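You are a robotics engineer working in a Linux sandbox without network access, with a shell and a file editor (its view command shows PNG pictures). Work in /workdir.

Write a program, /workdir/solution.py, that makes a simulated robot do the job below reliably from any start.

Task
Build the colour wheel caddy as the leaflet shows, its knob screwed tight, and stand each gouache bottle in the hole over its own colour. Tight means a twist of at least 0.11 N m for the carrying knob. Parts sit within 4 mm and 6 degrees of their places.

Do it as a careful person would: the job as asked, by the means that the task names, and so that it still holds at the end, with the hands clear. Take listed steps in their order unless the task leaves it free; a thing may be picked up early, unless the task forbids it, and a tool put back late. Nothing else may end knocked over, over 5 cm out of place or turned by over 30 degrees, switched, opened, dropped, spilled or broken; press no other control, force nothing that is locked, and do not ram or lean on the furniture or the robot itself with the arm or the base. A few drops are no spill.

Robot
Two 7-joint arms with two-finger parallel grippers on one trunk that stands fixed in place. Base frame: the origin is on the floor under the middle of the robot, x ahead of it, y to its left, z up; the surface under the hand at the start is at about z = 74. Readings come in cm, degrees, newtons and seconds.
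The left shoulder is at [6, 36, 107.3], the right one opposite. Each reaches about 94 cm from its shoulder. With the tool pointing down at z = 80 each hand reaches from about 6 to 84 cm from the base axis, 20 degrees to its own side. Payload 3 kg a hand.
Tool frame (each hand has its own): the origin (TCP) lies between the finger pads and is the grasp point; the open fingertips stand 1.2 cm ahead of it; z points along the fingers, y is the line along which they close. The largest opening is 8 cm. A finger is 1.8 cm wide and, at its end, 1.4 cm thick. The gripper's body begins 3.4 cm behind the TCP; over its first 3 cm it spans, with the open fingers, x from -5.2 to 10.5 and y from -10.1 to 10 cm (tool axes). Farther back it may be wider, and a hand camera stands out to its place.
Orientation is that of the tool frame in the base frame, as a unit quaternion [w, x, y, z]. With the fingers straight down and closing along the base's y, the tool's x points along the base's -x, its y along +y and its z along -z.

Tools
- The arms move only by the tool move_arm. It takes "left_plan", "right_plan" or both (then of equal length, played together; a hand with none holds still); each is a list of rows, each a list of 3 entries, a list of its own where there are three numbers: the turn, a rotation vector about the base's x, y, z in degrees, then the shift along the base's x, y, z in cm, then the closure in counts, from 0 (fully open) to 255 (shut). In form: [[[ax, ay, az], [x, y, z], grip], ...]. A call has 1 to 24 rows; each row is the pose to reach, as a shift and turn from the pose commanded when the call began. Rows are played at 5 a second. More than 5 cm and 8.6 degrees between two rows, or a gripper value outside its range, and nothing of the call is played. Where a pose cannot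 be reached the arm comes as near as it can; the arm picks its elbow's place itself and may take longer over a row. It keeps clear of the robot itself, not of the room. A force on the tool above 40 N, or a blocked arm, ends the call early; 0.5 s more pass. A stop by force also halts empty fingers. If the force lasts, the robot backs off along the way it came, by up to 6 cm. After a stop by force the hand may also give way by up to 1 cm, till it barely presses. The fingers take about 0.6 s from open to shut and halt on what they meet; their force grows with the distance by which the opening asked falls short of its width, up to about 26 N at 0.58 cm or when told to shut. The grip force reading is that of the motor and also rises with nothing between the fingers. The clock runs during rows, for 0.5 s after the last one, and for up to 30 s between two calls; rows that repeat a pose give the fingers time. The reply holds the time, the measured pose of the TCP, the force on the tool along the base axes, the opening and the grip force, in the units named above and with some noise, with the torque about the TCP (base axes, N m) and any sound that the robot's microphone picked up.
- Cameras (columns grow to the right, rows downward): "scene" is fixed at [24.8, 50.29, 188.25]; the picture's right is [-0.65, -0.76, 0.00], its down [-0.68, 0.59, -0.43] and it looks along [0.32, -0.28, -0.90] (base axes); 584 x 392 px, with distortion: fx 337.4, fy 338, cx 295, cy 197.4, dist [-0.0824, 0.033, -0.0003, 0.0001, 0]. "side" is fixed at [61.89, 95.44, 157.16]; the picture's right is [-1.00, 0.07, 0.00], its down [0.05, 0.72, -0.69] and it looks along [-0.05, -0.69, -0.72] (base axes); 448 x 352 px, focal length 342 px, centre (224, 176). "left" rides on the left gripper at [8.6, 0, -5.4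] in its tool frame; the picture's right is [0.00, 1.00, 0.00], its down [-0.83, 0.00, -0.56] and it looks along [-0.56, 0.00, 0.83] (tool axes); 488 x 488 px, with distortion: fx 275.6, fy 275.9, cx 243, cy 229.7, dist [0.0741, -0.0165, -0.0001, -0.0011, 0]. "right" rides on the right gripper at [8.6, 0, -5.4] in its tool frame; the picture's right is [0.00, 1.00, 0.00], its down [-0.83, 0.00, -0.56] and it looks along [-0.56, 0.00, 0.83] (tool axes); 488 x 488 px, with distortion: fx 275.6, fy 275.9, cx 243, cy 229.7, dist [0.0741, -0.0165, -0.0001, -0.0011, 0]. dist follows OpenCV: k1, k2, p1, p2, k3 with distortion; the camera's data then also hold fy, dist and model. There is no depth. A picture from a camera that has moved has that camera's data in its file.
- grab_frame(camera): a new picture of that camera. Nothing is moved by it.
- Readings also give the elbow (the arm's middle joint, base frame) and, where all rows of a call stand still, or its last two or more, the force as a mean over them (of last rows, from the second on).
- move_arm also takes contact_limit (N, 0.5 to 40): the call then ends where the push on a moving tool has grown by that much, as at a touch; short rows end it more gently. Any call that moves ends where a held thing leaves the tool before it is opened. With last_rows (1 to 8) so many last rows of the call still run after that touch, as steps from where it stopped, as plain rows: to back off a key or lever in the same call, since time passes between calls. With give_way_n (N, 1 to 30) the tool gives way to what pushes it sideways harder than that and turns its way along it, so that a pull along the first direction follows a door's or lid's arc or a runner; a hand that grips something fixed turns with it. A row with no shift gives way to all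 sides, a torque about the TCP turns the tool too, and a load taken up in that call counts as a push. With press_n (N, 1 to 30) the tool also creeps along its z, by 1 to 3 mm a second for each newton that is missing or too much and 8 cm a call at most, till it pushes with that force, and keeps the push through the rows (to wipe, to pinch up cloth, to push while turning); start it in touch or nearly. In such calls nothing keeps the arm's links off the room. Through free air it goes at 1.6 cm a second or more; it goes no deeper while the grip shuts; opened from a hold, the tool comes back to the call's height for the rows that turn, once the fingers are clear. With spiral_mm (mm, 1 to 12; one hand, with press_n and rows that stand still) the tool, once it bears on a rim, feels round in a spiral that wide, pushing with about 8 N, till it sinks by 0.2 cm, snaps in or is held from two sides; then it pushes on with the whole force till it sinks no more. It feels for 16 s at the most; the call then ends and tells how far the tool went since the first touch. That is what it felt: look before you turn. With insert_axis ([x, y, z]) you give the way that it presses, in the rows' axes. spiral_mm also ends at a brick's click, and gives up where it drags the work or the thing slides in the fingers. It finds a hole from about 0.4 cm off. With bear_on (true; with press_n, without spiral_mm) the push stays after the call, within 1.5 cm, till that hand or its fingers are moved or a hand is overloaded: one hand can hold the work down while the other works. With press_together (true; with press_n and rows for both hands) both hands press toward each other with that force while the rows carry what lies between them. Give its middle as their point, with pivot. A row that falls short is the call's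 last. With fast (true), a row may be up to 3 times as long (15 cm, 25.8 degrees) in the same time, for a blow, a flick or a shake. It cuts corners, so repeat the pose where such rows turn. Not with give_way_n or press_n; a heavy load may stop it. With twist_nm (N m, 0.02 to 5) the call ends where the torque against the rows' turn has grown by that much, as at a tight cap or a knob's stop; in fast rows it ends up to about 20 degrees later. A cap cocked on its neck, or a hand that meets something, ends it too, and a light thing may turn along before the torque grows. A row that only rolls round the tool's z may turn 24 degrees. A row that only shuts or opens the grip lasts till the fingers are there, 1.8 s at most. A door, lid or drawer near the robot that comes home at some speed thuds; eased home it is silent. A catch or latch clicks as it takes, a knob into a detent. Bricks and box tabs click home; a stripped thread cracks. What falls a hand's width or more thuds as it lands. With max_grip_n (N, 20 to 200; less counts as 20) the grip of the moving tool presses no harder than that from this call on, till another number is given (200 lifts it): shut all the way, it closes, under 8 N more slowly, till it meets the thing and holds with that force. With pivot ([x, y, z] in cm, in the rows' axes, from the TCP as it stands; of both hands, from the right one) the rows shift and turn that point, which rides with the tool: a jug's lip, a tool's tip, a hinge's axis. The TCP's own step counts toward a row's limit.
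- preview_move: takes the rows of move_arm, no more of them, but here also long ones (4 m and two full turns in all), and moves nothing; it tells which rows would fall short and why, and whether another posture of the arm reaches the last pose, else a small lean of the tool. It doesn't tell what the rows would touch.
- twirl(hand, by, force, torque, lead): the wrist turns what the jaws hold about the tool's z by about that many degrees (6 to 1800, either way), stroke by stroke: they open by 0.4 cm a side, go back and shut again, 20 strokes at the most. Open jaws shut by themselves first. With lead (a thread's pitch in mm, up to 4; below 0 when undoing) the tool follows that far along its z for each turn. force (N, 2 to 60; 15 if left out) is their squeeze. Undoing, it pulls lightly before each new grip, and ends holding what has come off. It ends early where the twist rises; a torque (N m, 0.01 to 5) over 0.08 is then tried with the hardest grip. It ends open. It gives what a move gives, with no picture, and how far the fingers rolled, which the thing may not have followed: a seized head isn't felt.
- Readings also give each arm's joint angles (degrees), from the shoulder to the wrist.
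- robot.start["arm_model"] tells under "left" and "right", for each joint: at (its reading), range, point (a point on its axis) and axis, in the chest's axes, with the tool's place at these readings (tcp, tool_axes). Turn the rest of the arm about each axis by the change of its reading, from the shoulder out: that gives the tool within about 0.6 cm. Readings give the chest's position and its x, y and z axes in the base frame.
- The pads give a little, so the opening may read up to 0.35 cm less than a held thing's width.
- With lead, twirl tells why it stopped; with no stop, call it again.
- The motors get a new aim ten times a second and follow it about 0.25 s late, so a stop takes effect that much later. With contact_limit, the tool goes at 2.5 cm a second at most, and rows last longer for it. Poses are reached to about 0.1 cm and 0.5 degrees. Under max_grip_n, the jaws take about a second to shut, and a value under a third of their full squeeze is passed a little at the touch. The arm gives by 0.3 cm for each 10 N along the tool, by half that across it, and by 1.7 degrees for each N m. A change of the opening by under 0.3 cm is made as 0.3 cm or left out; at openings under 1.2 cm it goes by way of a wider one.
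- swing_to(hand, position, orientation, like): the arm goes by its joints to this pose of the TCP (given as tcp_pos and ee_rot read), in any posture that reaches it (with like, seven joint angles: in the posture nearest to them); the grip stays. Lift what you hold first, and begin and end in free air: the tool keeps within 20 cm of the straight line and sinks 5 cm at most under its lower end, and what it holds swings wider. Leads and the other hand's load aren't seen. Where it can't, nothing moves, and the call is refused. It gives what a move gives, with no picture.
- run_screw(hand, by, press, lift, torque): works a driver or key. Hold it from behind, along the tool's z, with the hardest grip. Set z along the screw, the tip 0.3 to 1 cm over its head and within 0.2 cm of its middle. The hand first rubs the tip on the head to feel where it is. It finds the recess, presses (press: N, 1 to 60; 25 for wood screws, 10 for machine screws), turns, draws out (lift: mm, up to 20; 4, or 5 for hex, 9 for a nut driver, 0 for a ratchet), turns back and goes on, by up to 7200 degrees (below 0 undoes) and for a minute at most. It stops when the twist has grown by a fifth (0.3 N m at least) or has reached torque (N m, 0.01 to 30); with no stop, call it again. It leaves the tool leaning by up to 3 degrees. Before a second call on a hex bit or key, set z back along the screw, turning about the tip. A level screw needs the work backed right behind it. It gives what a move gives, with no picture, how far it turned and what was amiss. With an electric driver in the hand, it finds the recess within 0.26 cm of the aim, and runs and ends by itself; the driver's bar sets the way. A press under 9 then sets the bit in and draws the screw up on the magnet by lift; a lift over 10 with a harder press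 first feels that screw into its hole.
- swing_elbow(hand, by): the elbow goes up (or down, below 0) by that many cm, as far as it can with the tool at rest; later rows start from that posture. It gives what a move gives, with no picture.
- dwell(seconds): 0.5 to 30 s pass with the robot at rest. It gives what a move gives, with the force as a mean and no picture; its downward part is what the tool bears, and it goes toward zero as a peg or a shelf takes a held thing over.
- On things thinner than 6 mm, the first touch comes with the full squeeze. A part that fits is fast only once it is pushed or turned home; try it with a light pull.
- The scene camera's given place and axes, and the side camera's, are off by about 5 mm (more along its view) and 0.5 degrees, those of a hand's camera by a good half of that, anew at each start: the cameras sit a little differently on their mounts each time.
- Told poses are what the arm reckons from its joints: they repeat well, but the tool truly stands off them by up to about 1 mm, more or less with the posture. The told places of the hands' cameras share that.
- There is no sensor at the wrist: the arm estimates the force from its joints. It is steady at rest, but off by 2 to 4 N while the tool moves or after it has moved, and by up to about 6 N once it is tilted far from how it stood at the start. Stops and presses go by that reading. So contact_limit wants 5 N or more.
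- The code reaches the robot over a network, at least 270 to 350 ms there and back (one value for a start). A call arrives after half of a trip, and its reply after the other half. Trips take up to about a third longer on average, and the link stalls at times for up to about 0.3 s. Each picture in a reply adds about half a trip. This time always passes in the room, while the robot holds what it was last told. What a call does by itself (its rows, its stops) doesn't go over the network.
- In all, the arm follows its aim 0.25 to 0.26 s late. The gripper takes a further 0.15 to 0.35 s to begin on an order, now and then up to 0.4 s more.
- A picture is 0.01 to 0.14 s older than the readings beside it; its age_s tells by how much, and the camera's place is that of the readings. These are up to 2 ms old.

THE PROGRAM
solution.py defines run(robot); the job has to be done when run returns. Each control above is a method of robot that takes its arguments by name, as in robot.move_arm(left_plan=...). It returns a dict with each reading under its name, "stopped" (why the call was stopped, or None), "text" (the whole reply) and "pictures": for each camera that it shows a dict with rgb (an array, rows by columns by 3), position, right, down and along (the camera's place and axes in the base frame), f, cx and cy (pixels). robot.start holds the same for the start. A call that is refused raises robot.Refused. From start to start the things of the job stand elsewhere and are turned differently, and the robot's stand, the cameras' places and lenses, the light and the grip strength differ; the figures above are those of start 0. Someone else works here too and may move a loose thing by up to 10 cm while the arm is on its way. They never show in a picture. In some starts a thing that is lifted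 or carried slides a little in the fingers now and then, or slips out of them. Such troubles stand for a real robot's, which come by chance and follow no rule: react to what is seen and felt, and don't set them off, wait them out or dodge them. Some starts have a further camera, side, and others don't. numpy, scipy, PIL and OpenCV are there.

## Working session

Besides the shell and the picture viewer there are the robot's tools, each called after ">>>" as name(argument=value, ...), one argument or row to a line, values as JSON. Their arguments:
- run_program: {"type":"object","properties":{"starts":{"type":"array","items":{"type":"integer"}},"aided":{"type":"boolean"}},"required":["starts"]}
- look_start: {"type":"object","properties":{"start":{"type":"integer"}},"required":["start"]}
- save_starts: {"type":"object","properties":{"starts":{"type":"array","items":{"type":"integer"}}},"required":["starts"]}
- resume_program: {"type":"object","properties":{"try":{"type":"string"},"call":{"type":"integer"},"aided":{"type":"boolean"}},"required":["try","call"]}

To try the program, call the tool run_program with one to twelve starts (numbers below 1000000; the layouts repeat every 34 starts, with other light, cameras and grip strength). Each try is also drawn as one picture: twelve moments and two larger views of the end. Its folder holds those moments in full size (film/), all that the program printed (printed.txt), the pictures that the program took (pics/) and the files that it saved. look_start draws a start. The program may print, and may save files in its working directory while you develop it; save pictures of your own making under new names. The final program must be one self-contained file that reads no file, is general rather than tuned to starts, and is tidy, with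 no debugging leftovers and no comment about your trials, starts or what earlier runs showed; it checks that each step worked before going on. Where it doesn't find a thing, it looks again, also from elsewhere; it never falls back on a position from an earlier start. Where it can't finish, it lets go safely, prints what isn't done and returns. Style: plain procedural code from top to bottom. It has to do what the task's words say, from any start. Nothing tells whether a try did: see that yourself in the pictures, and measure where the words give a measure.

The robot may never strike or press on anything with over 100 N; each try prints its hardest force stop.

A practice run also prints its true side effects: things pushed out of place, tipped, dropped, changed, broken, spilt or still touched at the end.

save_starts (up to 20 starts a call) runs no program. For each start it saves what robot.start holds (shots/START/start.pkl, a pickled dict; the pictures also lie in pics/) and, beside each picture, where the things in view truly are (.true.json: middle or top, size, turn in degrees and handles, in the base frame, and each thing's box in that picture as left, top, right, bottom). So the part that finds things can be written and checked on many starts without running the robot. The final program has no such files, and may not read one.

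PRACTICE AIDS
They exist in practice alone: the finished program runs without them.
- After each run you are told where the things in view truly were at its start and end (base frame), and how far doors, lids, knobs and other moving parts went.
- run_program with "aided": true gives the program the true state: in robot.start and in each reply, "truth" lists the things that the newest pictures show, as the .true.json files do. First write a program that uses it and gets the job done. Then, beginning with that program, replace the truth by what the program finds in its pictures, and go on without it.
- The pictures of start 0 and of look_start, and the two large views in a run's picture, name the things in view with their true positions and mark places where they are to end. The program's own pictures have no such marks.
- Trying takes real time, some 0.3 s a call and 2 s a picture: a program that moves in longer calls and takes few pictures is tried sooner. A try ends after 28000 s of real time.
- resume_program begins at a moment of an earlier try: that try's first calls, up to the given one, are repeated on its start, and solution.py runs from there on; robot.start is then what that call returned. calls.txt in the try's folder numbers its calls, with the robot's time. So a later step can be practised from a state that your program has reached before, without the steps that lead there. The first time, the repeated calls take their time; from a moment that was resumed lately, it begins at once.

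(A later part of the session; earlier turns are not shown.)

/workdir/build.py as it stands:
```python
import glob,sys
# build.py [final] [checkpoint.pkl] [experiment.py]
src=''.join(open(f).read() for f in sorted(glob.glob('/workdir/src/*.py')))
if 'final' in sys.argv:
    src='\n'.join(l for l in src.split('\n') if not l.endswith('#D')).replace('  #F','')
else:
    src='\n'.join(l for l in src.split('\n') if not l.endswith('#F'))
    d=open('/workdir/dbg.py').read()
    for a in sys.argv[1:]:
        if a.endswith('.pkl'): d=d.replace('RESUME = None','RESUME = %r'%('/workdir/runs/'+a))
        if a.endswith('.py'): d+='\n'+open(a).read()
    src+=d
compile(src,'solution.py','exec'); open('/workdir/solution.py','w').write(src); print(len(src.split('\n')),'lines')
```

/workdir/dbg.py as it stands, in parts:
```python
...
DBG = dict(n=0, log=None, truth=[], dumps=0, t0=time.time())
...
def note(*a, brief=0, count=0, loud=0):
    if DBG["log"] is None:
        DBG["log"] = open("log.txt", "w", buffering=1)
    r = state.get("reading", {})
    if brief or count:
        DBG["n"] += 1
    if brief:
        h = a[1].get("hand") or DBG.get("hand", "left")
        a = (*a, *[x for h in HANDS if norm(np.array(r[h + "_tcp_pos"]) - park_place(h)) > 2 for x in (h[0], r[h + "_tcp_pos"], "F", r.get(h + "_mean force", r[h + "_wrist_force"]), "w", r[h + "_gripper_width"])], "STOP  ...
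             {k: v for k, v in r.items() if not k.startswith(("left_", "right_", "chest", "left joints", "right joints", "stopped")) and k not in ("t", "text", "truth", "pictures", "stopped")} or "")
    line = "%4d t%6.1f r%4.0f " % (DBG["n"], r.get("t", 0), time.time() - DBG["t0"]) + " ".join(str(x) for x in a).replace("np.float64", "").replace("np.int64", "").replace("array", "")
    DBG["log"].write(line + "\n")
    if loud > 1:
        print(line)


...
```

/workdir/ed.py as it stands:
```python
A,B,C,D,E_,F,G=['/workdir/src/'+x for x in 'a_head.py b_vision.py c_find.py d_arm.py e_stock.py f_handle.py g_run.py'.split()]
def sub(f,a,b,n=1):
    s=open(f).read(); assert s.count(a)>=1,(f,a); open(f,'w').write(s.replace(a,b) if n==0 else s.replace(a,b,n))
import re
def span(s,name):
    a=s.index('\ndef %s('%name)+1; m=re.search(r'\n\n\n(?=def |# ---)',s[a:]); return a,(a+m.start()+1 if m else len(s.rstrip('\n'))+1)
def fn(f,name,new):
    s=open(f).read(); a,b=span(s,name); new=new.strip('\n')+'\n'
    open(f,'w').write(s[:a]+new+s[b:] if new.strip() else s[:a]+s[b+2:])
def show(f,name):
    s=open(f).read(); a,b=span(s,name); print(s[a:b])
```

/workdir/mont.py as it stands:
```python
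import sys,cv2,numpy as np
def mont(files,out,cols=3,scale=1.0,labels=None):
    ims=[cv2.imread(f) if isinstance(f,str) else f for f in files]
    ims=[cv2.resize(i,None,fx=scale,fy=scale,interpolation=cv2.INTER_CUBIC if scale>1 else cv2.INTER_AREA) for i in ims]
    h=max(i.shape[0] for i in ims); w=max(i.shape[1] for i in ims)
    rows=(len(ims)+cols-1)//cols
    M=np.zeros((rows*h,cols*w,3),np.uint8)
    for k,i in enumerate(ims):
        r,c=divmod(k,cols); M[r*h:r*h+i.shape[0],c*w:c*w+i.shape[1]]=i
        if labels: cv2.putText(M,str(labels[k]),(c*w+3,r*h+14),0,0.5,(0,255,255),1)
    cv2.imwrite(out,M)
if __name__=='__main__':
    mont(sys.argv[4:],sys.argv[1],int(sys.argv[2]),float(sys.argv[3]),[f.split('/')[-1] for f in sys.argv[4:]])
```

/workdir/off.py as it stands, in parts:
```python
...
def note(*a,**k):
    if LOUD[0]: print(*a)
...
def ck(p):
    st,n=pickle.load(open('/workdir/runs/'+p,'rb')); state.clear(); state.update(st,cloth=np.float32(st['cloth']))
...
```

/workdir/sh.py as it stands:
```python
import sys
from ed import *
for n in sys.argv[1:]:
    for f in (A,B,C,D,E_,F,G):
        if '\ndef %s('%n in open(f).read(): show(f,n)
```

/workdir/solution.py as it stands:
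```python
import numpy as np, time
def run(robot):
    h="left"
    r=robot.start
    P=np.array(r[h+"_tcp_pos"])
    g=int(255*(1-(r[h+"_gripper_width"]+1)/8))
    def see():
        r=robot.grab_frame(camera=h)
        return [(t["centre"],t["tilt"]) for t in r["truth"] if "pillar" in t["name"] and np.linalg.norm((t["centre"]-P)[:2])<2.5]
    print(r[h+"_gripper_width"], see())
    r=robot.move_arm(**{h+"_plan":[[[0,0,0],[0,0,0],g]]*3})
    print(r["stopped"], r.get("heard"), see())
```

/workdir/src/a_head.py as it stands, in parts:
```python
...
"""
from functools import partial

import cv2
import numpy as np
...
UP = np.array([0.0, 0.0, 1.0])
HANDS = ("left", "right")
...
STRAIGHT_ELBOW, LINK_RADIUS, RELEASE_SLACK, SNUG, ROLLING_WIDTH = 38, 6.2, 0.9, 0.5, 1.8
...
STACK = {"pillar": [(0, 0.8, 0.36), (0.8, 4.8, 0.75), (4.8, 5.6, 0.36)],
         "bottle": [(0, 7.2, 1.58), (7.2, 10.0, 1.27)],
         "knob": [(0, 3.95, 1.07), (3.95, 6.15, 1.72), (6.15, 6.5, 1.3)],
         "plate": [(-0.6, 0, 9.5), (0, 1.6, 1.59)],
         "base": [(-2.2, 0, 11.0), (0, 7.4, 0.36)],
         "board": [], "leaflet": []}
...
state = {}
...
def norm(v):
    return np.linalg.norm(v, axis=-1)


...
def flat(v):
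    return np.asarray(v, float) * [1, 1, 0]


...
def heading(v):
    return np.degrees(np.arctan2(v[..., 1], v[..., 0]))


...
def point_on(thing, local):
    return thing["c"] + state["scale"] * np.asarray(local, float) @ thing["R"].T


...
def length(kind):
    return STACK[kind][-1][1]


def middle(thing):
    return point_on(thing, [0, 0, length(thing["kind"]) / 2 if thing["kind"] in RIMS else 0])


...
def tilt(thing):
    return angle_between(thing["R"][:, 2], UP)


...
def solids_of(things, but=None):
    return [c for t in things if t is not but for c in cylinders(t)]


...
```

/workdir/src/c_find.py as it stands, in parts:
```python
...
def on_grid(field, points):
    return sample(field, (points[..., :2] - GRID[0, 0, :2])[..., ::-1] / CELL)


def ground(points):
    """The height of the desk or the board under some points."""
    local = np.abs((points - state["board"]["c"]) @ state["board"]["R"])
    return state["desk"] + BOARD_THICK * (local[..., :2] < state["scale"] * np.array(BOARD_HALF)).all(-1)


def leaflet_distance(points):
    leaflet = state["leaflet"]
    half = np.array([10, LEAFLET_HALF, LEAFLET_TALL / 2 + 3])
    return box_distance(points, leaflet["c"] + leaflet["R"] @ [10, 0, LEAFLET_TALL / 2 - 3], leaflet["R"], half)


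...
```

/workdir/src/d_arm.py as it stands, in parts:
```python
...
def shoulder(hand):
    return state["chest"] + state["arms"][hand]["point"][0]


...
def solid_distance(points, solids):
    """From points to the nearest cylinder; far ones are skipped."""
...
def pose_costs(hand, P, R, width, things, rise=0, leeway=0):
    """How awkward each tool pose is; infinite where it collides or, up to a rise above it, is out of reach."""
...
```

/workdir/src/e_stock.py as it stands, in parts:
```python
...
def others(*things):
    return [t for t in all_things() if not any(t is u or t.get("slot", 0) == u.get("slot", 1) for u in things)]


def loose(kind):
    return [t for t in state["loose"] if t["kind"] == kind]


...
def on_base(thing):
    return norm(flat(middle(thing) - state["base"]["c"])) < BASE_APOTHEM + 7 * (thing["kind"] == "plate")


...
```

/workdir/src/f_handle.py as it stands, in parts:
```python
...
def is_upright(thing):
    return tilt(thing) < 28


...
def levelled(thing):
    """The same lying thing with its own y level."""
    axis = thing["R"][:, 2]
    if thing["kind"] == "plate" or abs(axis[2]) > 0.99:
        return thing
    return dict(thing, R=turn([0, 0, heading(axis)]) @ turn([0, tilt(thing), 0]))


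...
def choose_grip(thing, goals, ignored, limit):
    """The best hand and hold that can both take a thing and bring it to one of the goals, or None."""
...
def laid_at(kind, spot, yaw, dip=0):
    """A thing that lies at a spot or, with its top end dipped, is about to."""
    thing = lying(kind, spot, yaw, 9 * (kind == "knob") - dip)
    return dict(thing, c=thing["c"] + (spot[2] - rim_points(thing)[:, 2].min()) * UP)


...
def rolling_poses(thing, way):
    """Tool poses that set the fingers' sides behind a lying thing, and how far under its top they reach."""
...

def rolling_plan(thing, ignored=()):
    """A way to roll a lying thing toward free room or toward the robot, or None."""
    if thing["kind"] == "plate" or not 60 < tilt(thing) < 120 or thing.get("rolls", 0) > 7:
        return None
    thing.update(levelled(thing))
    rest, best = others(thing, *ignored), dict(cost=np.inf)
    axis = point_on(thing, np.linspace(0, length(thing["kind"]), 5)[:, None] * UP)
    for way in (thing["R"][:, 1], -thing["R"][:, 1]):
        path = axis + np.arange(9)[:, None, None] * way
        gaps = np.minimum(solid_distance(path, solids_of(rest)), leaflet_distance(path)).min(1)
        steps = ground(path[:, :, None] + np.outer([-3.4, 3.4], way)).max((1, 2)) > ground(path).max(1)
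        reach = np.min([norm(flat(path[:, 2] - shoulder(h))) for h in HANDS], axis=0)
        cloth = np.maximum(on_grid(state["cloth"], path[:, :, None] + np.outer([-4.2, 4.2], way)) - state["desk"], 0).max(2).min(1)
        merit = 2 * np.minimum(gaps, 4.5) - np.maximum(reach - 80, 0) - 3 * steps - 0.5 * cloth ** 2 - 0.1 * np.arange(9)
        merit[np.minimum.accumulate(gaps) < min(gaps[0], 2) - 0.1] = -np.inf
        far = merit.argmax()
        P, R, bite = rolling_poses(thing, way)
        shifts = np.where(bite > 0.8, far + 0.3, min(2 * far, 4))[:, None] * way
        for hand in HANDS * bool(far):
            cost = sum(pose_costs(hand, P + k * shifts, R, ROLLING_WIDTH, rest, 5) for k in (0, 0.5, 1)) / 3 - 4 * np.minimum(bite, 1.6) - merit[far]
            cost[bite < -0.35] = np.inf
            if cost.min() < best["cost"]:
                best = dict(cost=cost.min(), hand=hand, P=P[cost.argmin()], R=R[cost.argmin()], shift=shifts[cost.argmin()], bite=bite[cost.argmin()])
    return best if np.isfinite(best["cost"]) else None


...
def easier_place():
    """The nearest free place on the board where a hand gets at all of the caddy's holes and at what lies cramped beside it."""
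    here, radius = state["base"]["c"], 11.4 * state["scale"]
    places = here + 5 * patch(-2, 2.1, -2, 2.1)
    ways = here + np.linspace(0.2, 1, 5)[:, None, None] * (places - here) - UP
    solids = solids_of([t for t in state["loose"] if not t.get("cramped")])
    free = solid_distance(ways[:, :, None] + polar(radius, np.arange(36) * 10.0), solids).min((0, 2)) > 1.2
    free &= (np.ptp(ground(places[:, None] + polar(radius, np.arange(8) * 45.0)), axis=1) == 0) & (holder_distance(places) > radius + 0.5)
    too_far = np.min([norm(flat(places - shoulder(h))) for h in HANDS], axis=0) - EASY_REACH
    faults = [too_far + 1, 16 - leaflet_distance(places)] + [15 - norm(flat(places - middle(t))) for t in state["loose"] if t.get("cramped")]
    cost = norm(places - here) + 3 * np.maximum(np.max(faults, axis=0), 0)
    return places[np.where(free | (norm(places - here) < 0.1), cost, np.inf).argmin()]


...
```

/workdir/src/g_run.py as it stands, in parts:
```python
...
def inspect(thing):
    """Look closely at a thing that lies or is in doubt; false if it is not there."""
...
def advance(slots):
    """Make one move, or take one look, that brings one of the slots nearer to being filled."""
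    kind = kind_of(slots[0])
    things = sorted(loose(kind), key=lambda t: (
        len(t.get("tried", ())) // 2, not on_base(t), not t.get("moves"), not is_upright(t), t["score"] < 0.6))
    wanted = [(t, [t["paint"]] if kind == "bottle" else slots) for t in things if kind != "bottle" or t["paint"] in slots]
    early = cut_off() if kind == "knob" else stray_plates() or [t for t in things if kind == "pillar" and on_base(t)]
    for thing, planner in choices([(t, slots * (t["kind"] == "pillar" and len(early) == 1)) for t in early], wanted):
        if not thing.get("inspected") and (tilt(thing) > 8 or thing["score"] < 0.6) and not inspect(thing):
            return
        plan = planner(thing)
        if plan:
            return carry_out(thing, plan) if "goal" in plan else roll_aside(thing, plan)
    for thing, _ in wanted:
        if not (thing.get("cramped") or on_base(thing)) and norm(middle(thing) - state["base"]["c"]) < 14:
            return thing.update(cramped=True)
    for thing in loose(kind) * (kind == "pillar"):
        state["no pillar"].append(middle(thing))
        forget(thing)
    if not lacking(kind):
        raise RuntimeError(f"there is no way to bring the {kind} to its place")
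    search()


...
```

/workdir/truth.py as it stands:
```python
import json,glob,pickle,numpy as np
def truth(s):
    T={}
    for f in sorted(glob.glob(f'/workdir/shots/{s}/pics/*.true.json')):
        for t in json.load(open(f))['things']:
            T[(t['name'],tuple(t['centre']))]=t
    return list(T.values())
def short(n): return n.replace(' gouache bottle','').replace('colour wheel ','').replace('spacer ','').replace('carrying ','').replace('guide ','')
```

View /workdir/v/m.png

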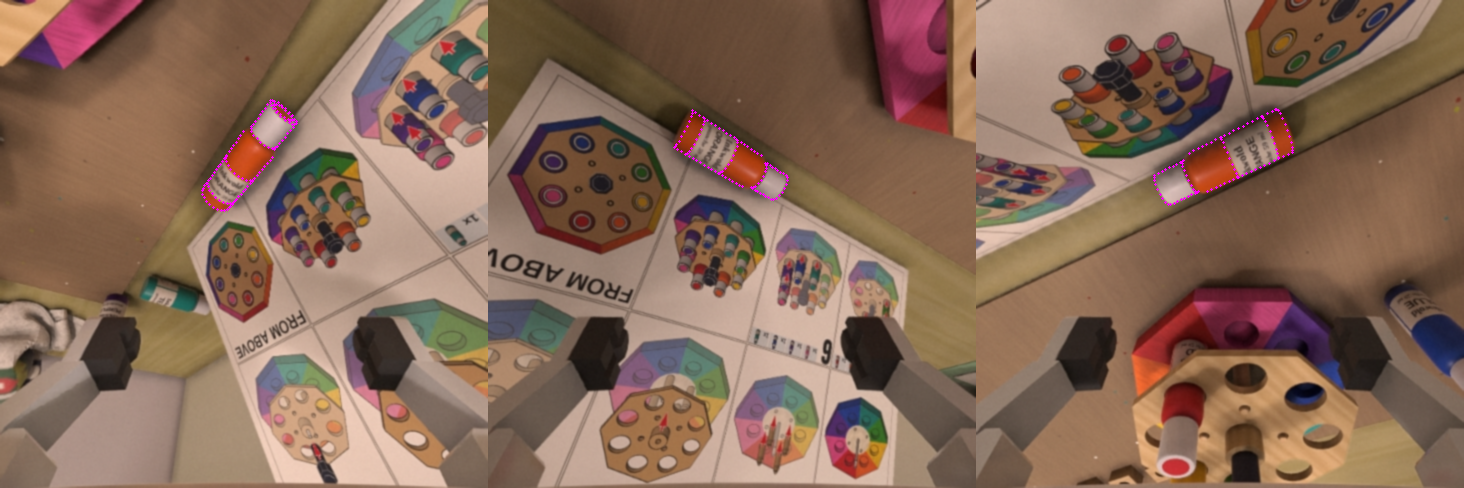

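```bash
cd /workdir; python3 sh.py leaflet_distance ground desk_floor holder_distance; cat > t63.py <<'E'
from off import *
ck('041_start217/c_0646.pkl')
thing=[t for t in state['loose'] if t.get('paint')=='orange'][0]
thing.update(levelled(thing)); rest=others(thing)
axis = point_on(thing, np.linspace(0, length(thing["kind"]), 5)[:, None] * UP)
for way in (thing["R"][:, 1], -thing["R"][:, 1]):
    path = axis + np.arange(9)[:, None, None] * way
    gaps = np.minimum(solid_distance(path, solids_of(rest)), leaflet_distance(path)).min(1)
    steps = ground(path[:, :, None] + np.outer([-3.4, 3.4], way)).max((1, 2)) > ground(path).max(1)
    print(way,gaps,steps)
    P,R,bite=rolling_poses(thing,way)
    for hand in HANDS:
        for sh in (0,2,4):
            c=pose_costs(hand,P+sh*way,R,ROLLING_WIDTH,rest,5); k=np.isfinite(c)
            print(hand,sh,k.sum(),[(round(b,1),round(x,1),R[i][:,2].round(1)[0],R[i][:,0].round(1)[0]) for i,b,x in zip(np.flatnonzero(k),bite[k].tolist(),c[k].tolist())][:12] if sh==0 else '')
E
python3 t63.py | sed 's/np.float64//g'
```

```text
def leaflet_distance(points):
    leaflet = state["leaflet"]
    half = np.array([10, LEAFLET_HALF, LEAFLET_TALL / 2 + 3])
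    return box_distance(points, leaflet["c"] + leaflet["R"] @ [10, 0, LEAFLET_TALL / 2 - 3], leaflet["R"], half)

def ground(points):
    """The height of the desk or the board under some points."""
    local = np.abs((points - state["board"]["c"]) @ state["board"]["R"])
    return state["desk"] + BOARD_THICK * (local[..., :2] < state["scale"] * np.array(BOARD_HALF)).all(-1)

def desk_floor(points=GRID):
    """The height of the desk or the board at some points; a floor is infinite where nothing can lie."""
    ahead, across, _ = np.moveaxis((points - state["board"]["c"]) @ state["board"]["R"], -1, 0)
    inside = (ahead > -DESK_FRONT) & (across > state["desk ends"][0] + 1) & (across < state["desk ends"][1] - 1)
    return np.where(inside & (leaflet_distance(flat(points) + (state["desk"] + 1) * UP) > 0.6), ground(points), np.inf)

def holder_distance(points):
    return box_distance(points, point_on(state["board"], HOLDERS_AT), state["board"]["R"], state["scale"] * HOLDERS_HALF)

[-1.    0.08  0.  ] [2.11 3.02 3.94 4.85 5.76 4.99 4.01 3.03 2.05] [ True  True False False False False False False False]
left 0 0 []
left 2 0 
left 4 0 
right 0 7 [(-0.1, 1.5, (0.5), (-0.9)), (-0.1, 1.1, (0.5), (-0.9)), (0.0, 1.7, (0.5), (-0.9)), (-0.0, 0.9, (0.3), (-0.9)), (-0.0, 1.5, (0.3), (-0.9)), (-0.0, 3.1, (0.3), (-0.9)), (0.1, 6.2, (0.3), (-0.9))]
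right 2 20 
right 4 26 
[ 1.   -0.08 -0.  ] [ 2.11  1.2   0.29 -0.63 -1.54 -2.45 -3.37 -4.28 -5.19] [ True  True False False False False False False False]
left 0 0 []
left 2 0 
left 4 0 
right 0 29 [(-0.1, 1.5, (0.5), (-0.9)), (0.0, 2.1, (0.5), (-0.9)), (0.3, 2.9, (0.5), (-0.9)), (-0.0, 0.9, (0.3), (-0.9)), (0.2, 0.9, (0.3), (-0.9)), (0.3, 1.4, (0.3), (-0.9)), (0.5, 2.1, (0.3), (-0.9)), (0.6, 2.7, (0.3), (-0.9)), (0.8, 3.7, (0.3), (-0.9)), (0.2, 2.4, (0.2), (-1.0)), (0.3, 1.6, (0.2), (-1.0)), (0.3, 1.0, (0.2), (-1.0))]
right 2 10 
right 4 0 
```

```bash
cd /workdir; python3 - <<'E'
from ed import *
fn(F,'rolling_plan','''
def rolling_plan(thing, ignored=()):
    """A way to roll a lying thing toward free room or toward the robot, or None."""
    if thing["kind"] == "plate" or not 60 < tilt(thing) < 120 or thing.get("rolls", 0) > 7:
        return None
    thing.update(levelled(thing))
    rest, best = others(thing, *ignored), dict(cost=np.inf)
    axis = point_on(thing, np.linspace(0, length(thing["kind"]), 5)[:, None] * UP)
    for way in (thing["R"][:, 1], -thing["R"][:, 1]):
        path = axis + np.arange(9)[:, None, None] * way
        gaps = np.minimum(solid_distance(path, solids_of(rest)), 0.6 * leaflet_distance(path)).min(1)
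        steps = ground(path[:, :, None] + np.outer([-3.4, 3.4], way)).max((1, 2)) > ground(path).max(1)
        reach = np.min([norm(flat(path[:, 2] - shoulder(h))) for h in HANDS], axis=0)
        cloth = np.maximum(on_grid(state["cloth"], path[:, :, None] + np.outer([-4.2, 4.2], way)) - state["desk"], 0).max(2).min(1)
        merit = 2 * np.minimum(gaps, 4.5) - np.maximum(reach - 80, 0) - 3 * steps - 0.5 * cloth ** 2 - 0.1 * np.arange(9)
        merit[np.minimum.accumulate(gaps) < min(gaps[0], 2) - 0.1] = -np.inf
        P, R, bite = rolling_poses(thing, way)
        for hand, far in product(HANDS, {merit.argmax(), merit[:4].argmax(), merit[:2].argmax()} - {0}):
            shifts = np.where(bite > 0.8, far + 0.3, min(2 * far, 4))[:, None] * way
            cost = sum(pose_costs(hand, P + k * shifts, R, ROLLING_WIDTH, rest, 5) for k in (0, 0.5, 1)) / 3 - 4 * np.minimum(bite, 1.6) - merit[far]
            cost[bite < -0.35] = np.inf
            if cost.min() < best["cost"]:
                best = dict(cost=cost.min(), hand=hand, P=P[cost.argmin()], R=R[cost.argmin()], shift=shifts[cost.argmin()], bite=bite[cost.argmin()])
    return best if np.isfinite(best["cost"]) else None
''')
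sub(A,'from functools import partial\n','from functools import partial\nfrom itertools import product\n')
sub(G,'''        if not (thing.get("cramped") or on_base(thing)) and norm(middle(thing) - state["base"]["c"]) < 14:
            return thing.update(cramped=True)
''','''        apart = norm(flat(middle(thing) - state["base"]["c"]))
        if not (thing.get("cramped") or on_base(thing)) and apart < 26:
            return thing.update(cramped=15 if apart < 14 else apart + 9)
''')
sub(F,'[15 - norm(flat(places - middle(t))) for','[t["cramped"] - norm(flat(places - middle(t))) for')
E
cat > t64.py <<'E'
from off import *
import off
res=[]
def carry_out(thing,plan):
    res.append('TAKE %s %s %.0f'%(thing.get('paint'),plan['hand'],plan['cost']))
    if thing is not T: thing.update(c=plan['goal']['c'],R=plan['goal']['R'],moves=1)
def roll_aside(thing,plan):
    s=plan['shift']/(1+(plan['bite']<0.8)); res.append('roll %.1f b%.1f'%(s[0],plan['bite'])); c=thing['c']+s
    c[2]=ground(middle(thing)+s)+state['scale']*max(r for _,_,r in STACK[thing['kind']]); thing.update(c=c,rolls=thing.get('rolls',0)+1)
off.carry_out=carry_out; off.roll_aside=roll_aside; off.inspect=lambda t:True; off.search=lambda:res.append('search')
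for dy in map(float,sys.argv[1:]):
    ck('041_start217/c_0646.pkl'); t0=time.time(); res.clear()
    T=[t for t in state['loose'] if t.get('paint')=='orange'][0]; T['c']=T['c']+dy*T['R'][:,2]
    try:
        for _ in range(12):
            if state['carries']<4 and norm(easier_place()-state['base']['c'])>1.5:
                res.append('carry %s'%(easier_place()-state['base']['c'])[:2]); state['base']=dict(state['base'],c=easier_place()); state['carries']+=1
            else: advance(['orange'])
            if res and res[-1].startswith('TAKE orange'): break
    except RuntimeError as e: res.append('NO WAY')
    print(dy,res,'%.0f s'%(time.time()-t0),flush=True)
E
(python3 t64.py -10 0 9 18 > /tmp/a.txt &  python3 t64.py -5 5 14 24 > /tmp/b.txt; wait); cat /tmp/a.txt /tmp/b.txt
```

```text
-10.0 ['roll -2.0 b-0.0', 'roll -3.3 b2.1', 'TAKE orange right 15'] 40 s
0.0 ['roll -1.0 b-0.0', 'roll -2.0 b0.4', 'roll -2.3 b1.8', 'TAKE orange right 17'] 94 s
9.0 ['carry [-4. -4.]', 'roll -1.0 b-0.0', 'roll -1.0 b0.1', 'roll -1.3 b1.0', 'roll -1.3 b1.8', 'roll -1.3 b2.8', 'TAKE orange left 13'] 196 s
18.0 ['carry [-4. -4.]', 'roll -2.0 b-0.1', 'roll -4.3 b1.5', 'TAKE orange left 13'] 86 s
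-5.0 ['roll -2.0 b-0.0', 'roll -4.3 b2.1', 'TAKE orange right 15'] 51 s
5.0 ['roll -1.0 b0.2', 'carry [-3.  3.]', 'roll -2.0 b0.5', 'roll -3.3 b1.8', 'TAKE orange right 17'] 136 s
14.0 ['carry [-4. -4.]', 'roll -2.0 b0.3', 'roll -4.3 b1.0', 'TAKE orange left 13'] 84 s
24.0 ['roll -2.0 b-0.0', 'roll -4.3 b1.5', 'TAKE orange left 10'] 45 s
```

```bash
cd /workdir; cat x_drop.py | head -40; cat > x_gutter.py <<'E'

def into_gutter(paint, across):
    thing = [t for t in loose("bottle") if t["paint"] == paint][0]
    board = state["board"]
    yaw = heading(board["R"][:, 1])
    for a in sorted(np.arange(-22, 23, 4.0), key=lambda a: abs(a - across)):
        spot = point_on(board, [BOARD_HALF[0] - 4.5, a, 0]); spot[2] = ground(spot)
        plan = is_upright(thing) and choose_grip(thing, [laid_at("bottle", spot, yaw + k) for k in (0, 180)], (), np.inf)
        if plan: break
    else:
        return note("XX no plan", paint, loud=2)
    carry_out(thing, plan)
    thing = state["loose"][-1]; thing.update(levelled(thing))
    way = thing["R"][:, 1] * np.sign(thing["R"][:, 1] @ board["R"][:, 0])
    P, R, bite = rolling_poses(thing, way)
    cost = {h: sum(pose_costs(h, P + k * 4.8 * way, R, ROLLING_WIDTH, others(thing), 5) for k in (0, .5, 1)) + 99 * (bite < 0.9) for h in HANDS}
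    h = min(HANDS, key=lambda h: cost[h].min()); k = cost[h].argmin()
    if cost[h].min() > 90: return note("XX no roll", paint, loud=2)
    roll_aside(thing, dict(hand=h, P=P[k], R=R[k], bite=bite[k], shift=4.8 * way))
    thing.update(rolls=0, moves=0, c=thing["c"] + 1.5 * way - 0.6 * UP)
    inspect(thing)
    note("XX in gutter", paint, [(middle(t), leaflet_distance(middle(t)), middle(t) - state["base"]["c"]) for t in loose("bottle") if t["paint"] == paint], loud=2)
    return True

_advance = advance
def advance(slots):
    if slots[0] in HUE and len(slots) == 1 and slots[0] not in DBG.setdefault("gut", []):
        DBG["gut"].append(slots[0])
        if into_gutter(slots[0], -14): return
    return _advance(slots)
E
python3 build.py x_gutter.py
```

```text
DROPS = dict(plate=3, knob=2, bottle=3, pillar=0)
_put_in = put_in
MISHAP_LIMIT = 22
def put_in(hand, slot):
    kind = kind_of(slot)
    rng = DBG.setdefault("rng", np.random.default_rng(int(1000 * abs(state["base"]["c"][1]))))
    if DROPS[kind] and (kind != "bottle" or rng.random() < 0.4):
        DROPS[kind] -= 1
        P, R = choose_release(hand, seat(slot))
        rise = dict(plate=7.5, knob=6, bottle=11, pillar=9)[kind]
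        off = unit(flat(pose(hand)[0] - P)) @ turn([0, 0, rng.uniform(-25, 25)]) * rng.choice([0.5, 2, 4, 6, 9, 12, 15])
        try:
            travel(hand, P + off + rise * UP, R)
        except RuntimeError:
            travel(hand, P + 0.2 * off + rise * UP, R)
        note("MISHAP forced drop", kind, off)
        set_opening(hand, opening(hand) + 1)
        set_opening(hand, opening(hand) + 0.4)
        shut(hand)
        raise RuntimeError("dropped")
    return _put_in(hand, slot)
DBG["patience"] = 30
2341 lines
```

>>> run_program(
  starts=[224,222,217,238,247,249,253,235],
  aided=true,
)

```text
start 224: the program ran to its end; ended at 1425 s after 717 calls; force stops 0; side effects: none; picture: runs/050_start224/film.png
truly, at the start (base frame, cm): colour wheel base middle [70.3, 18.3, 78.8], turned -84.0 degrees; spacer pillar middle [55.2, 55.5, 76.4], turned -106.0 degrees; spacer pillar middle [51.4, 45.6, 76.4], turned 69.0 degrees; spacer pillar middle [56.1, 37.4, 77.0], turned 96.0 degrees; spacer pillar middle [55.1, 5.0, 74.5], turned -79.0 degrees; guide plate middle [74.6, 54.6, 75.4], turned 42.0 degrees; red gouache bottle middle [79.3, -5.2, 79.0], turned -27.0 degrees; orange gouache bottle middle [84.9, 24.3, 79.0], turned 18.0 degrees; yellow gouache bottle middle [71.3, -13.5, 79.0], turned -111.0 degrees; green gouache bottle middle [89.8, -18.7, 78.5], turned -43.0 degrees; teal gouache bottle middle [69.5, 0.5, 79.0], turned -84.0 degrees; blue gouache bottle middle [81.0, 0.9, 79.0], turned -153.0 degrees; purple gouache bottle middle [80.4, -20.1, 78.5], turned -50.0 degrees; pink gouache bottle middle [88.7, -5.5, 79.0], turned -150.0 degrees; carrying knob middle [68.3, -6.0, 75.9], turned 164.0 degrees; caddy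 project board middle [72.2, 18.5, 74.7], turned -84.0 degrees
truly, at the end (base frame, cm): colour wheel base middle [70.3, 18.3, 78.8], turned -82.0 degrees; spacer pillar middle [67.8, 20.2, 78.3], turned -118.0 degrees; spacer pillar middle [68.4, 15.8, 78.3], turned -39.0 degrees; spacer pillar middle [72.8, 16.4, 78.3], turned 59.0 degrees; spacer pillar middle [72.2, 20.8, 78.3], turned -114.0 degrees; guide plate middle [70.3, 18.3, 81.1], turned 8.0 degrees; red gouache bottle middle [76.5, 19.1, 80.2], turned -139.0 degrees; orange gouache bottle middle [74.1, 23.3, 80.2], turned -110.0 degrees; yellow gouache bottle middle [69.5, 24.5, 80.2], turned -104.0 degrees; green gouache bottle middle [65.3, 22.1, 80.2], turned -41.0 degrees; teal gouache bottle middle [64.0, 17.4, 80.2], turned -62.0 degrees; blue gouache bottle middle [66.5, 13.2, 80.2], turned -86.0 degrees; purple gouache bottle middle [71.2, 12.0, 80.2], turned 18.0 degrees; pink gouache bottle middle [75.3, 14.4, 80.2], turned -93.0 degrees; carrying knob middle [70.3, 18.3, 85.2], turned -161.0 degrees
 551 t1078.1 r1593 XX no plan green
 677 t1322.3 r1954 XX no plan pink
The caddy is built and filled.
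built 14 calls 717 real 2077

start 222: the program ran to its end; ended at 1647 s after 877 calls; force stops 0; side effects: none; picture: runs/050_start222/film.png
truly, at the start (base frame, cm): colour wheel base middle [73.7, 9.8, 79.3], turned 70.0 degrees; spacer pillar middle [44.4, 34.3, 76.9], turned 41.0 degrees; spacer pillar middle [52.4, 32.5, 76.9], turned -15.0 degrees; spacer pillar middle [48.1, 22.2, 76.9], turned -105.0 degrees; spacer pillar middle [54.2, 0.9, 77.4], turned -137.0 degrees; guide plate middle [69.8, 34.2, 75.8], turned 90.0 degrees; red gouache bottle middle [74.0, -22.0, 79.5], turned -82.0 degrees; orange gouache bottle middle [80.1, -8.8, 79.5], turned 164.0 degrees; yellow gouache bottle middle [66.5, -41.9, 75.7], turned -2.0 degrees; green gouache bottle middle [91.3, -35.5, 75.7], turned 87.0 degrees; teal gouache bottle middle [64.8, -29.4, 79.5], turned -93.0 degrees; blue gouache bottle middle [65.3, -11.4, 79.5], turned 159.0 degrees; purple gouache bottle middle [80.5, -27.6, 79.5], turned 95.0 degrees; pink gouache bottle middle [74.9, -28.8, 79.5], turned -98.0 degrees; carrying knob middle [58.0, -21.5, 76.3], turned -66.0 degrees; caddy project board middle [69.6, 2.4, 75.1], turned -91.0 degrees
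truly, at the end (base frame, cm): colour wheel base middle [73.8, 9.7, 79.3], turned 73.0 degrees; spacer pillar middle [72.2, 12.6, 78.7], turned 139.0 degrees; spacer pillar middle [70.9, 8.3, 78.7], turned 153.0 degrees; spacer pillar middle [75.3, 6.9, 78.8], turned 179.0 degrees; spacer pillar middle [76.5, 11.3, 78.7], turned 139.0 degrees; guide plate middle [73.7, 9.8, 81.7], turned 73.0 degrees; red gouache bottle middle [67.6, 11.6, 80.7], turned 63.0 degrees; orange gouache bottle middle [68.1, 6.7, 80.7], turned -152.0 degrees; yellow gouache bottle middle [71.9, 3.5, 80.7], turned -18.0 degrees; green gouache bottle middle [76.8, 4.1, 80.7], turned 29.0 degrees; teal gouache bottle middle [79.9, 7.9, 80.7], turned -24.0 degrees; blue gouache bottle middle [79.5, 12.8, 80.7], turned 99.0 degrees; purple gouache bottle middle [75.6, 15.9, 80.7], turned -124.0 degrees; pink gouache bottle middle [70.7, 15.4, 80.7], turned 21.0 degrees; carrying knob middle [73.7, 9.8, 85.8], turned 45.0 degrees
 573 t1068.2 r1619 XX no plan green
The caddy is built and filled.
built 14 calls 877 real 2370

start 217: the program ran to its end; ended at 1726 s after 894 calls; force stops 0; side effects: none; picture: runs/050_start217/film.png
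truly, at the start (base frame, cm): colour wheel base middle [62.7, -6.1, 78.5], turned -77.0 degrees; spacer pillar middle [53.6, 37.0, 76.0], turned 83.0 degrees; spacer pillar middle [48.3, 19.7, 76.0], turned 140.0 degrees; spacer pillar middle [44.2, 11.4, 76.0], turned -167.0 degrees; spacer pillar middle [43.7, -21.2, 76.0], turned 115.0 degrees; guide plate middle [68.7, 26.5, 74.9], turned -119.0 degrees; red gouache bottle middle [64.9, -38.8, 78.7], turned -98.0 degrees; orange gouache bottle middle [78.3, -21.4, 78.7], turned 165.0 degrees; yellow gouache bottle middle [58.1, -27.1, 78.7], turned -97.0 degrees; green gouache bottle middle [71.9, -39.3, 78.7], turned -160.0 degrees; teal gouache bottle middle [85.5, -39.0, 74.8], turned 85.0 degrees; blue gouache bottle middle [63.6, -23.4, 78.7], turned -21.0 degrees; purple gouache bottle middle [78.4, -45.1, 78.7], turned 117.0 degrees; pink gouache bottle middle [62.3, -46.7, 78.7], turned 69.0 degrees; carrying knob middle [52.6, -42.5, 75.4], turned -93.0 degrees; painted t-shirt middle [66.5, -62.3, 76.4], its own corners (two of the hem, then the upper outer ends) [[66.5, -54.3, 73.4], [66.9, -61.6, 73.4], [56.4, -66.6, 73.4], [74.5, -57.2, 73.4]], the middle of its top edge [63.8, -70.5, 73.8], 20% lying open
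truly, at the end (base frame, cm): colour wheel base middle [62.9, -6.1, 78.5], turned -74.0 degrees; spacer pillar middle [65.8, -7.7, 77.9], turned 34.0 degrees; spacer pillar middle [60.0, -4.5, 77.9], turned -54.0 degrees; spacer pillar middle [61.2, -9.0, 77.9], turned 125.0 degrees; spacer pillar middle [64.5, -3.2, 77.9], turned 165.0 degrees; guide plate middle [62.9, -6.2, 80.9], turned -164.0 degrees; red gouache bottle middle [69.3, -4.3, 79.9], turned -82.0 degrees; orange gouache bottle middle [66.1, -0.3, 79.9], turned -150.0 degrees; yellow gouache bottle middle [61.1, 0.2, 79.9], turned -112.0 degrees; green gouache bottle middle [57.1, -2.9, 79.9], turned 37.0 degrees; teal gouache bottle middle [56.5, -7.9, 79.9], turned 54.0 degrees; blue gouache bottle middle [59.7, -11.8, 79.9], turned -15.0 degrees; purple gouache bottle middle [64.7, -12.4, 79.9], turned -127.0 degrees; pink gouache bottle middle [68.6, -9.3, 79.9], turned -172.0 degrees; carrying knob middle [62.9, -6.1, 85.1], turned 122.0 degrees
 752 t1433.7 r2011 XX no plan teal
The caddy is built and filled.
built 14 calls 894 real 2352

start 238: the program ran to its end; ended at 1730 s after 877 calls; force stops 0; side effects: none; picture: runs/050_start238/film.png
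truly, at the start (base frame, cm): colour wheel base middle [62.1, 21.9, 79.4], turned 18.0 degrees; spacer pillar middle [35.8, 54.8, 76.8], turned 166.0 degrees; spacer pillar middle [41.1, 44.3, 76.8], turned -67.0 degrees; spacer pillar middle [32.6, 33.7, 76.8], turned 30.0 degrees; spacer pillar middle [44.1, 26.7, 74.8], turned 98.0 degrees; guide plate middle [66.3, 54.3, 75.7], turned -150.0 degrees; red gouache bottle middle [81.2, -5.7, 79.6], turned 145.0 degrees; orange gouache bottle middle [62.2, 5.6, 79.6], turned 154.0 degrees; yellow gouache bottle middle [65.2, -10.9, 79.6], turned 89.0 degrees; green gouache bottle middle [85.8, -18.5, 79.6], turned -27.0 degrees; teal gouache bottle middle [68.0, -28.1, 75.6], turned -175.0 degrees; blue gouache bottle middle [70.9, -0.8, 79.6], turned 101.0 degrees; purple gouache bottle middle [79.4, -11.9, 79.6], turned -36.0 degrees; pink gouache bottle middle [79.8, -26.4, 76.1], turned 15.0 degrees; carrying knob middle [59.3, -13.4, 76.2], turned 175.0 degrees; caddy project board middle [64.8, 18.9, 74.9], turned -84.0 degrees
truly, at the end (base frame, cm): colour wheel base middle [62.2, 21.8, 79.4], turned 20.0 degrees; spacer pillar middle [59.2, 23.2, 78.8], turned -83.0 degrees; spacer pillar middle [60.8, 18.7, 78.8], turned -177.0 degrees; spacer pillar middle [65.3, 20.4, 78.8], turned 15.0 degrees; spacer pillar middle [63.7, 24.9, 78.8], turned 95.0 degrees; guide plate middle [62.3, 21.8, 81.9], turned -159.0 degrees; red gouache bottle middle [60.0, 28.2, 80.9], turned 50.0 degrees; orange gouache bottle middle [56.0, 24.6, 80.9], turned 166.0 degrees; yellow gouache bottle middle [55.8, 19.4, 80.9], turned 78.0 degrees; green gouache bottle middle [59.4, 15.6, 80.9], turned 38.0 degrees;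 teal gouache bottle middle [64.6, 15.4, 80.9], turned 79.0 degrees; blue gouache bottle middle [68.4, 18.9, 80.9], turned 106.0 degrees; purple gouache bottle middle [68.6, 24.1, 80.9], turned -146.0 degrees; pink gouache bottle middle [65.1, 28.0, 80.9], turned 41.0 degrees; carrying knob middle [62.2, 21.8, 86.2], turned 48.0 degrees
 543 t1046.6 r1583 XX no plan green
 741 t1447.6 r2112 XX no plan pink
The caddy is built and filled.
built 14 calls 877 real 2636

start 247: the program ran to its end; ended at 1722 s after 890 calls; force stops 0; side effects: none; picture: runs/050_start247/film.png
truly, at the start (base frame, cm): colour wheel base middle [68.5, 6.3, 79.8], turned -117.0 degrees; spacer pillar middle [58.2, 46.8, 77.3], turned -1.0 degrees; spacer pillar middle [68.7, 46.2, 75.3], turned 174.0 degrees; spacer pillar middle [65.3, 31.0, 77.9], turned -120.0 degrees; spacer pillar middle [48.0, -4.3, 77.3], turned 64.0 degrees; guide plate middle [76.3, 29.3, 76.2], turned -97.0 degrees; red gouache bottle middle [62.7, -30.8, 80.0], turned 104.0 degrees; orange gouache bottle middle [85.4, -3.9, 80.0], turned 29.0 degrees; yellow gouache bottle middle [69.7, -30.1, 80.0], turned -30.0 degrees; green gouache bottle middle [89.8, -32.6, 76.1], turned -96.0 degrees; teal gouache bottle middle [63.4, -13.1, 80.0], turned -97.0 degrees; blue gouache bottle middle [81.8, -18.8, 80.0], turned -24.0 degrees; purple gouache bottle middle [64.1, -22.8, 80.0], turned 78.0 degrees; pink gouache bottle middle [71.2, -20.3, 80.0], turned 36.0 degrees; carrying knob middle [57.6, -15.4, 76.7], turned -83.0 degrees; caddy project board middle [70.4, 4.4, 75.5], turned -97.0 degrees
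truly, at the end (base frame, cm): colour wheel base middle [68.7, 6.3, 79.8], turned -117.0 degrees; spacer pillar middle [69.7, 3.3, 79.2], turned -108.0 degrees; spacer pillar middle [71.8, 7.4, 79.2], turned -153.0 degrees; spacer pillar middle [67.7, 9.4, 79.2], turned -128.0 degrees; spacer pillar middle [65.6, 5.3, 79.2], turned -128.0 degrees; guide plate middle [68.7, 6.3, 82.2], turned -27.0 degrees; red gouache bottle middle [74.5, 3.4, 81.2], turned -163.0 degrees; orange gouache bottle middle [74.9, 8.3, 81.2], turned -108.0 degrees; yellow gouache bottle middle [71.7, 12.2, 81.2], turned 66.0 degrees; green gouache bottle middle [66.6, 12.6, 81.2], turned -33.0 degrees; teal gouache bottle middle [62.8, 9.2, 81.2], turned -140.0 degrees; blue gouache bottle middle [62.4, 4.3, 81.2], turned 98.0 degrees; purple gouache bottle middle [65.7, 0.6, 81.2], turned 80.0 degrees; pink gouache bottle middle [70.7, 0.1, 81.2], turned 115.0 degrees; carrying knob middle [68.7, 6.3, 86.3], turned -42.0 degrees
 585 t1146.0 r1699 XX no plan green
 819 t1583.4 r2298 XX in gutter blue [(([ 82.41, -18.68,  76.72]), (5.694604737005468), ([ 13.74, -24.99,  -0.59]))]
The caddy is built and filled.
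built 14 calls 890 real 2503

start 249: the program ran to its end; ended at 1615 s after 840 calls; force stops 0; side effects: none; picture: runs/050_start249/film.png
truly, at the start (base frame, cm): colour wheel base middle [64.3, 1.8, 79.4], turned -180.0 degrees; spacer pillar middle [40.5, 38.0, 76.8], turned 36.0 degrees; spacer pillar middle [47.3, 17.2, 76.8], turned 137.0 degrees; spacer pillar middle [55.9, 40.8, 74.8], turned 10.0 degrees; spacer pillar middle [44.7, 1.6, 76.8], turned 4.0 degrees; guide plate middle [70.3, 32.1, 75.7], turned 176.0 degrees; red gouache bottle middle [71.7, -47.4, 76.3], turned -9.0 degrees; orange gouache bottle middle [78.3, 9.1, 79.6], turned 69.0 degrees; yellow gouache bottle middle [63.4, -28.5, 79.6], turned -86.0 degrees; green gouache bottle middle [76.8, -40.7, 79.6], turned -95.0 degrees; teal gouache bottle middle [71.7, -35.7, 79.6], turned -127.0 degrees; blue gouache bottle middle [76.7, -22.3, 79.6], turned 124.0 degrees; purple gouache bottle middle [85.6, -32.6, 79.6], turned -149.0 degrees; pink gouache bottle middle [76.0, -27.7, 79.6], turned -8.0 degrees; carrying knob middle [47.9, -21.4, 75.6], turned 93.0 degrees; caddy project board middle [66.6, -1.7, 74.9], turned -86.0 degrees
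truly, at the end (base frame, cm): colour wheel base middle [64.3, 1.8, 79.4], turned -180.0 degrees; spacer pillar middle [61.9, 4.1, 78.8], turned 157.0 degrees; spacer pillar middle [66.8, -0.6, 78.8], turned -132.0 degrees; spacer pillar middle [66.7, 4.2, 78.8], turned 106.0 degrees; spacer pillar middle [61.9, -0.6, 78.8], turned -31.0 degrees; guide plate middle [64.3, 1.7, 81.9], turned -180.0 degrees; red gouache bottle middle [64.3, -5.1, 80.9], turned 162.0 degrees; orange gouache bottle middle [69.2, -3.1, 80.9], turned 99.0 degrees; yellow gouache bottle middle [71.1, 1.8, 80.9], turned 35.0 degrees; green gouache bottle middle [69.1, 6.5, 80.9], turned -49.0 degrees; teal gouache bottle middle [64.3, 8.6, 80.9], turned -6.0 degrees; blue gouache bottle middle [59.5, 6.5, 80.9], turned -117.0 degrees; purple gouache bottle middle [57.5, 1.7, 80.9], turned 29.0 degrees; pink gouache bottle middle [59.5, -3.1, 80.9], turned 11.0 degrees; carrying knob middle [64.3, 1.8, 86.2], turned -150.0 degrees
 511 t 974.8 r1501 XX no plan red
 754 t1416.6 r2373 XX in gutter purple [(([ 82.57, -14.76,  76.12]), (6.005959560676725), ([ 18.26, -16.51,  -0.66]))]
The caddy is built and filled.
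built 14 calls 840 real 2642

start 253: the program ran to its end; ended at 1511 s after 748 calls; force stops 0; side effects: none; picture: runs/050_start253/film.png
truly, at the start (base frame, cm): colour wheel base middle [65.5, -4.4, 78.4], turned -81.0 degrees; spacer pillar middle [46.9, 32.4, 73.9], turned 91.0 degrees; spacer pillar middle [41.6, 16.9, 75.9], turned 170.0 degrees; spacer pillar middle [58.2, 23.8, 76.4], turned -152.0 degrees; spacer pillar middle [50.1, 14.5, 75.9], turned 175.0 degrees; guide plate middle [69.5, 25.4, 74.8], turned -86.0 degrees; red gouache bottle middle [71.8, -22.1, 78.6], turned -31.0 degrees; orange gouache bottle middle [85.0, -6.9, 78.6], turned -17.0 degrees; yellow gouache bottle middle [79.9, -33.1, 78.6], turned -179.0 degrees; green gouache bottle middle [68.1, -34.7, 78.6], turned -132.0 degrees; teal gouache bottle middle [80.3, -26.9, 78.6], turned -68.0 degrees; blue gouache bottle middle [81.1, 7.5, 78.6], turned -98.0 degrees; purple gouache bottle middle [87.3, -40.0, 78.0], turned 88.0 degrees; pink gouache bottle middle [75.2, -40.7, 78.0], turned 168.0 degrees; carrying knob middle [56.4, -26.1, 75.3], turned 90.0 degrees; caddy project board middle [68.6, -0.1, 74.0], turned -86.0 degrees
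truly, at the end (base frame, cm): colour wheel base middle [66.1, -4.6, 78.4], turned -76.0 degrees; spacer pillar middle [67.8, -1.8, 77.8], turned -103.0 degrees; spacer pillar middle [68.9, -6.3, 77.8], turned -106.0 degrees; spacer pillar middle [63.3, -3.0, 77.8], turned -153.0 degrees; spacer pillar middle [64.4, -7.4, 77.8], turned 144.0 degrees; guide plate middle [66.1, -4.7, 80.7], turned -77.0 degrees; red gouache bottle middle [72.5, -3.1, 79.8], turned -33.0 degrees; orange gouache bottle middle [69.5, 0.9, 79.8], turned -79.0 degrees; yellow gouache bottle middle [64.6, 1.7, 79.8], turned -166.0 degrees; green gouache bottle middle [60.5, -1.2, 79.8], turned 61.0 degrees; teal gouache bottle middle [59.7, -6.2, 79.8], turned -39.0 degrees; blue gouache bottle middle [62.7, -10.3, 79.8], turned 21.0 degrees; purple gouache bottle middle [67.7, -11.0, 79.8], turned -139.0 degrees; pink gouache bottle middle [71.6, -8.0, 79.8], turned -88.0 degrees; carrying knob middle [66.1, -4.6, 84.9], turned -119.0 degrees
 530 t1074.6 r1644 XX no roll orange
The caddy is built and filled.
built 14 calls 748 real 2222

start 235: the program ran to its end; ended at 1386 s after 763 calls; force stops 0; side effects: none; picture: runs/050_start235/film.png
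truly, at the start (base frame, cm): colour wheel base middle [67.3, 3.7, 80.3], turned -95.0 degrees; spacer pillar middle [56.2, 38.7, 78.3], turned -169.0 degrees; spacer pillar middle [47.2, 24.4, 77.7], turned 44.0 degrees; spacer pillar middle [52.1, 29.5, 75.7], turned -93.0 degrees; spacer pillar middle [52.4, 20.9, 77.7], turned -45.0 degrees; guide plate middle [75.3, 39.4, 76.6], turned -90.0 degrees; red gouache bottle middle [71.6, -29.4, 80.4], turned -89.0 degrees; orange gouache bottle middle [81.3, -11.8, 80.4], turned -110.0 degrees; yellow gouache bottle middle [80.8, -36.1, 80.4], turned 9.0 degrees; green gouache bottle middle [80.6, -28.7, 80.4], turned -126.0 degrees; teal gouache bottle middle [67.7, -20.4, 80.4], turned -47.0 degrees; blue gouache bottle middle [82.8, -5.2, 80.4], turned -103.0 degrees; purple gouache bottle middle [62.3, -33.4, 80.4], turned 3.0 degrees; pink gouache bottle middle [58.2, -40.5, 76.6], turned 170.0 degrees; carrying knob middle [39.8, -11.1, 76.6], turned 122.0 degrees; painted t-shirt middle [68.7, -50.6, 77.9], its own corners (two of the hem, then the upper outer ends) [[69.2, -42.5, 75.1], [68.9, -50.1, 75.1], [58.6, -54.4, 75.1], [77.0, -45.8, 75.1]], the middle of its top edge [65.8, -58.7, 75.5], 21% lying open
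truly, at the end (base frame, cm): colour wheel base middle [67.3, 4.2, 80.3], turned -98.0 degrees; spacer pillar middle [65.3, 6.9, 79.6], turned -172.0 degrees; spacer pillar middle [69.9, 6.3, 79.7], turned 91.0 degrees; spacer pillar middle [69.3, 1.6, 79.6], turned -160.0 degrees; spacer pillar middle [64.6, 2.2, 79.6], turned -152.0 degrees; guide plate middle [67.3, 4.2, 82.7], turned 171.0 degrees; red gouache bottle middle [73.9, 3.3, 81.7], turned -96.0 degrees; orange gouache bottle middle [72.6, 8.2, 81.7], turned -63.0 degrees; yellow gouache bottle middle [68.3, 10.8, 81.7], turned 117.0 degrees; green gouache bottle middle [63.3, 9.5, 81.7], turned -106.0 degrees; teal gouache bottle middle [60.7, 5.2, 81.7], turned -27.0 degrees; blue gouache bottle middle [62.0, 0.3, 81.7], turned -86.0 degrees; purple gouache bottle middle [66.3, -2.3, 81.7], turned 41.0 degrees; pink gouache bottle middle [71.3, -1.1, 81.7], turned 69.0 degrees; carrying knob middle [67.3, 4.2, 86.9], turned 66.0 degrees
 536 t 978.0 r1464 XX in gutter yellow [(([ 84.79, -19.67,  76.46]), (2.2588459581249167), ([ 17.52, -23.92,  -1.22]))]
 690 t1245.7 r1867 XX no plan pink
The caddy is built and filled.
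built 14 calls 763 real 2056
```

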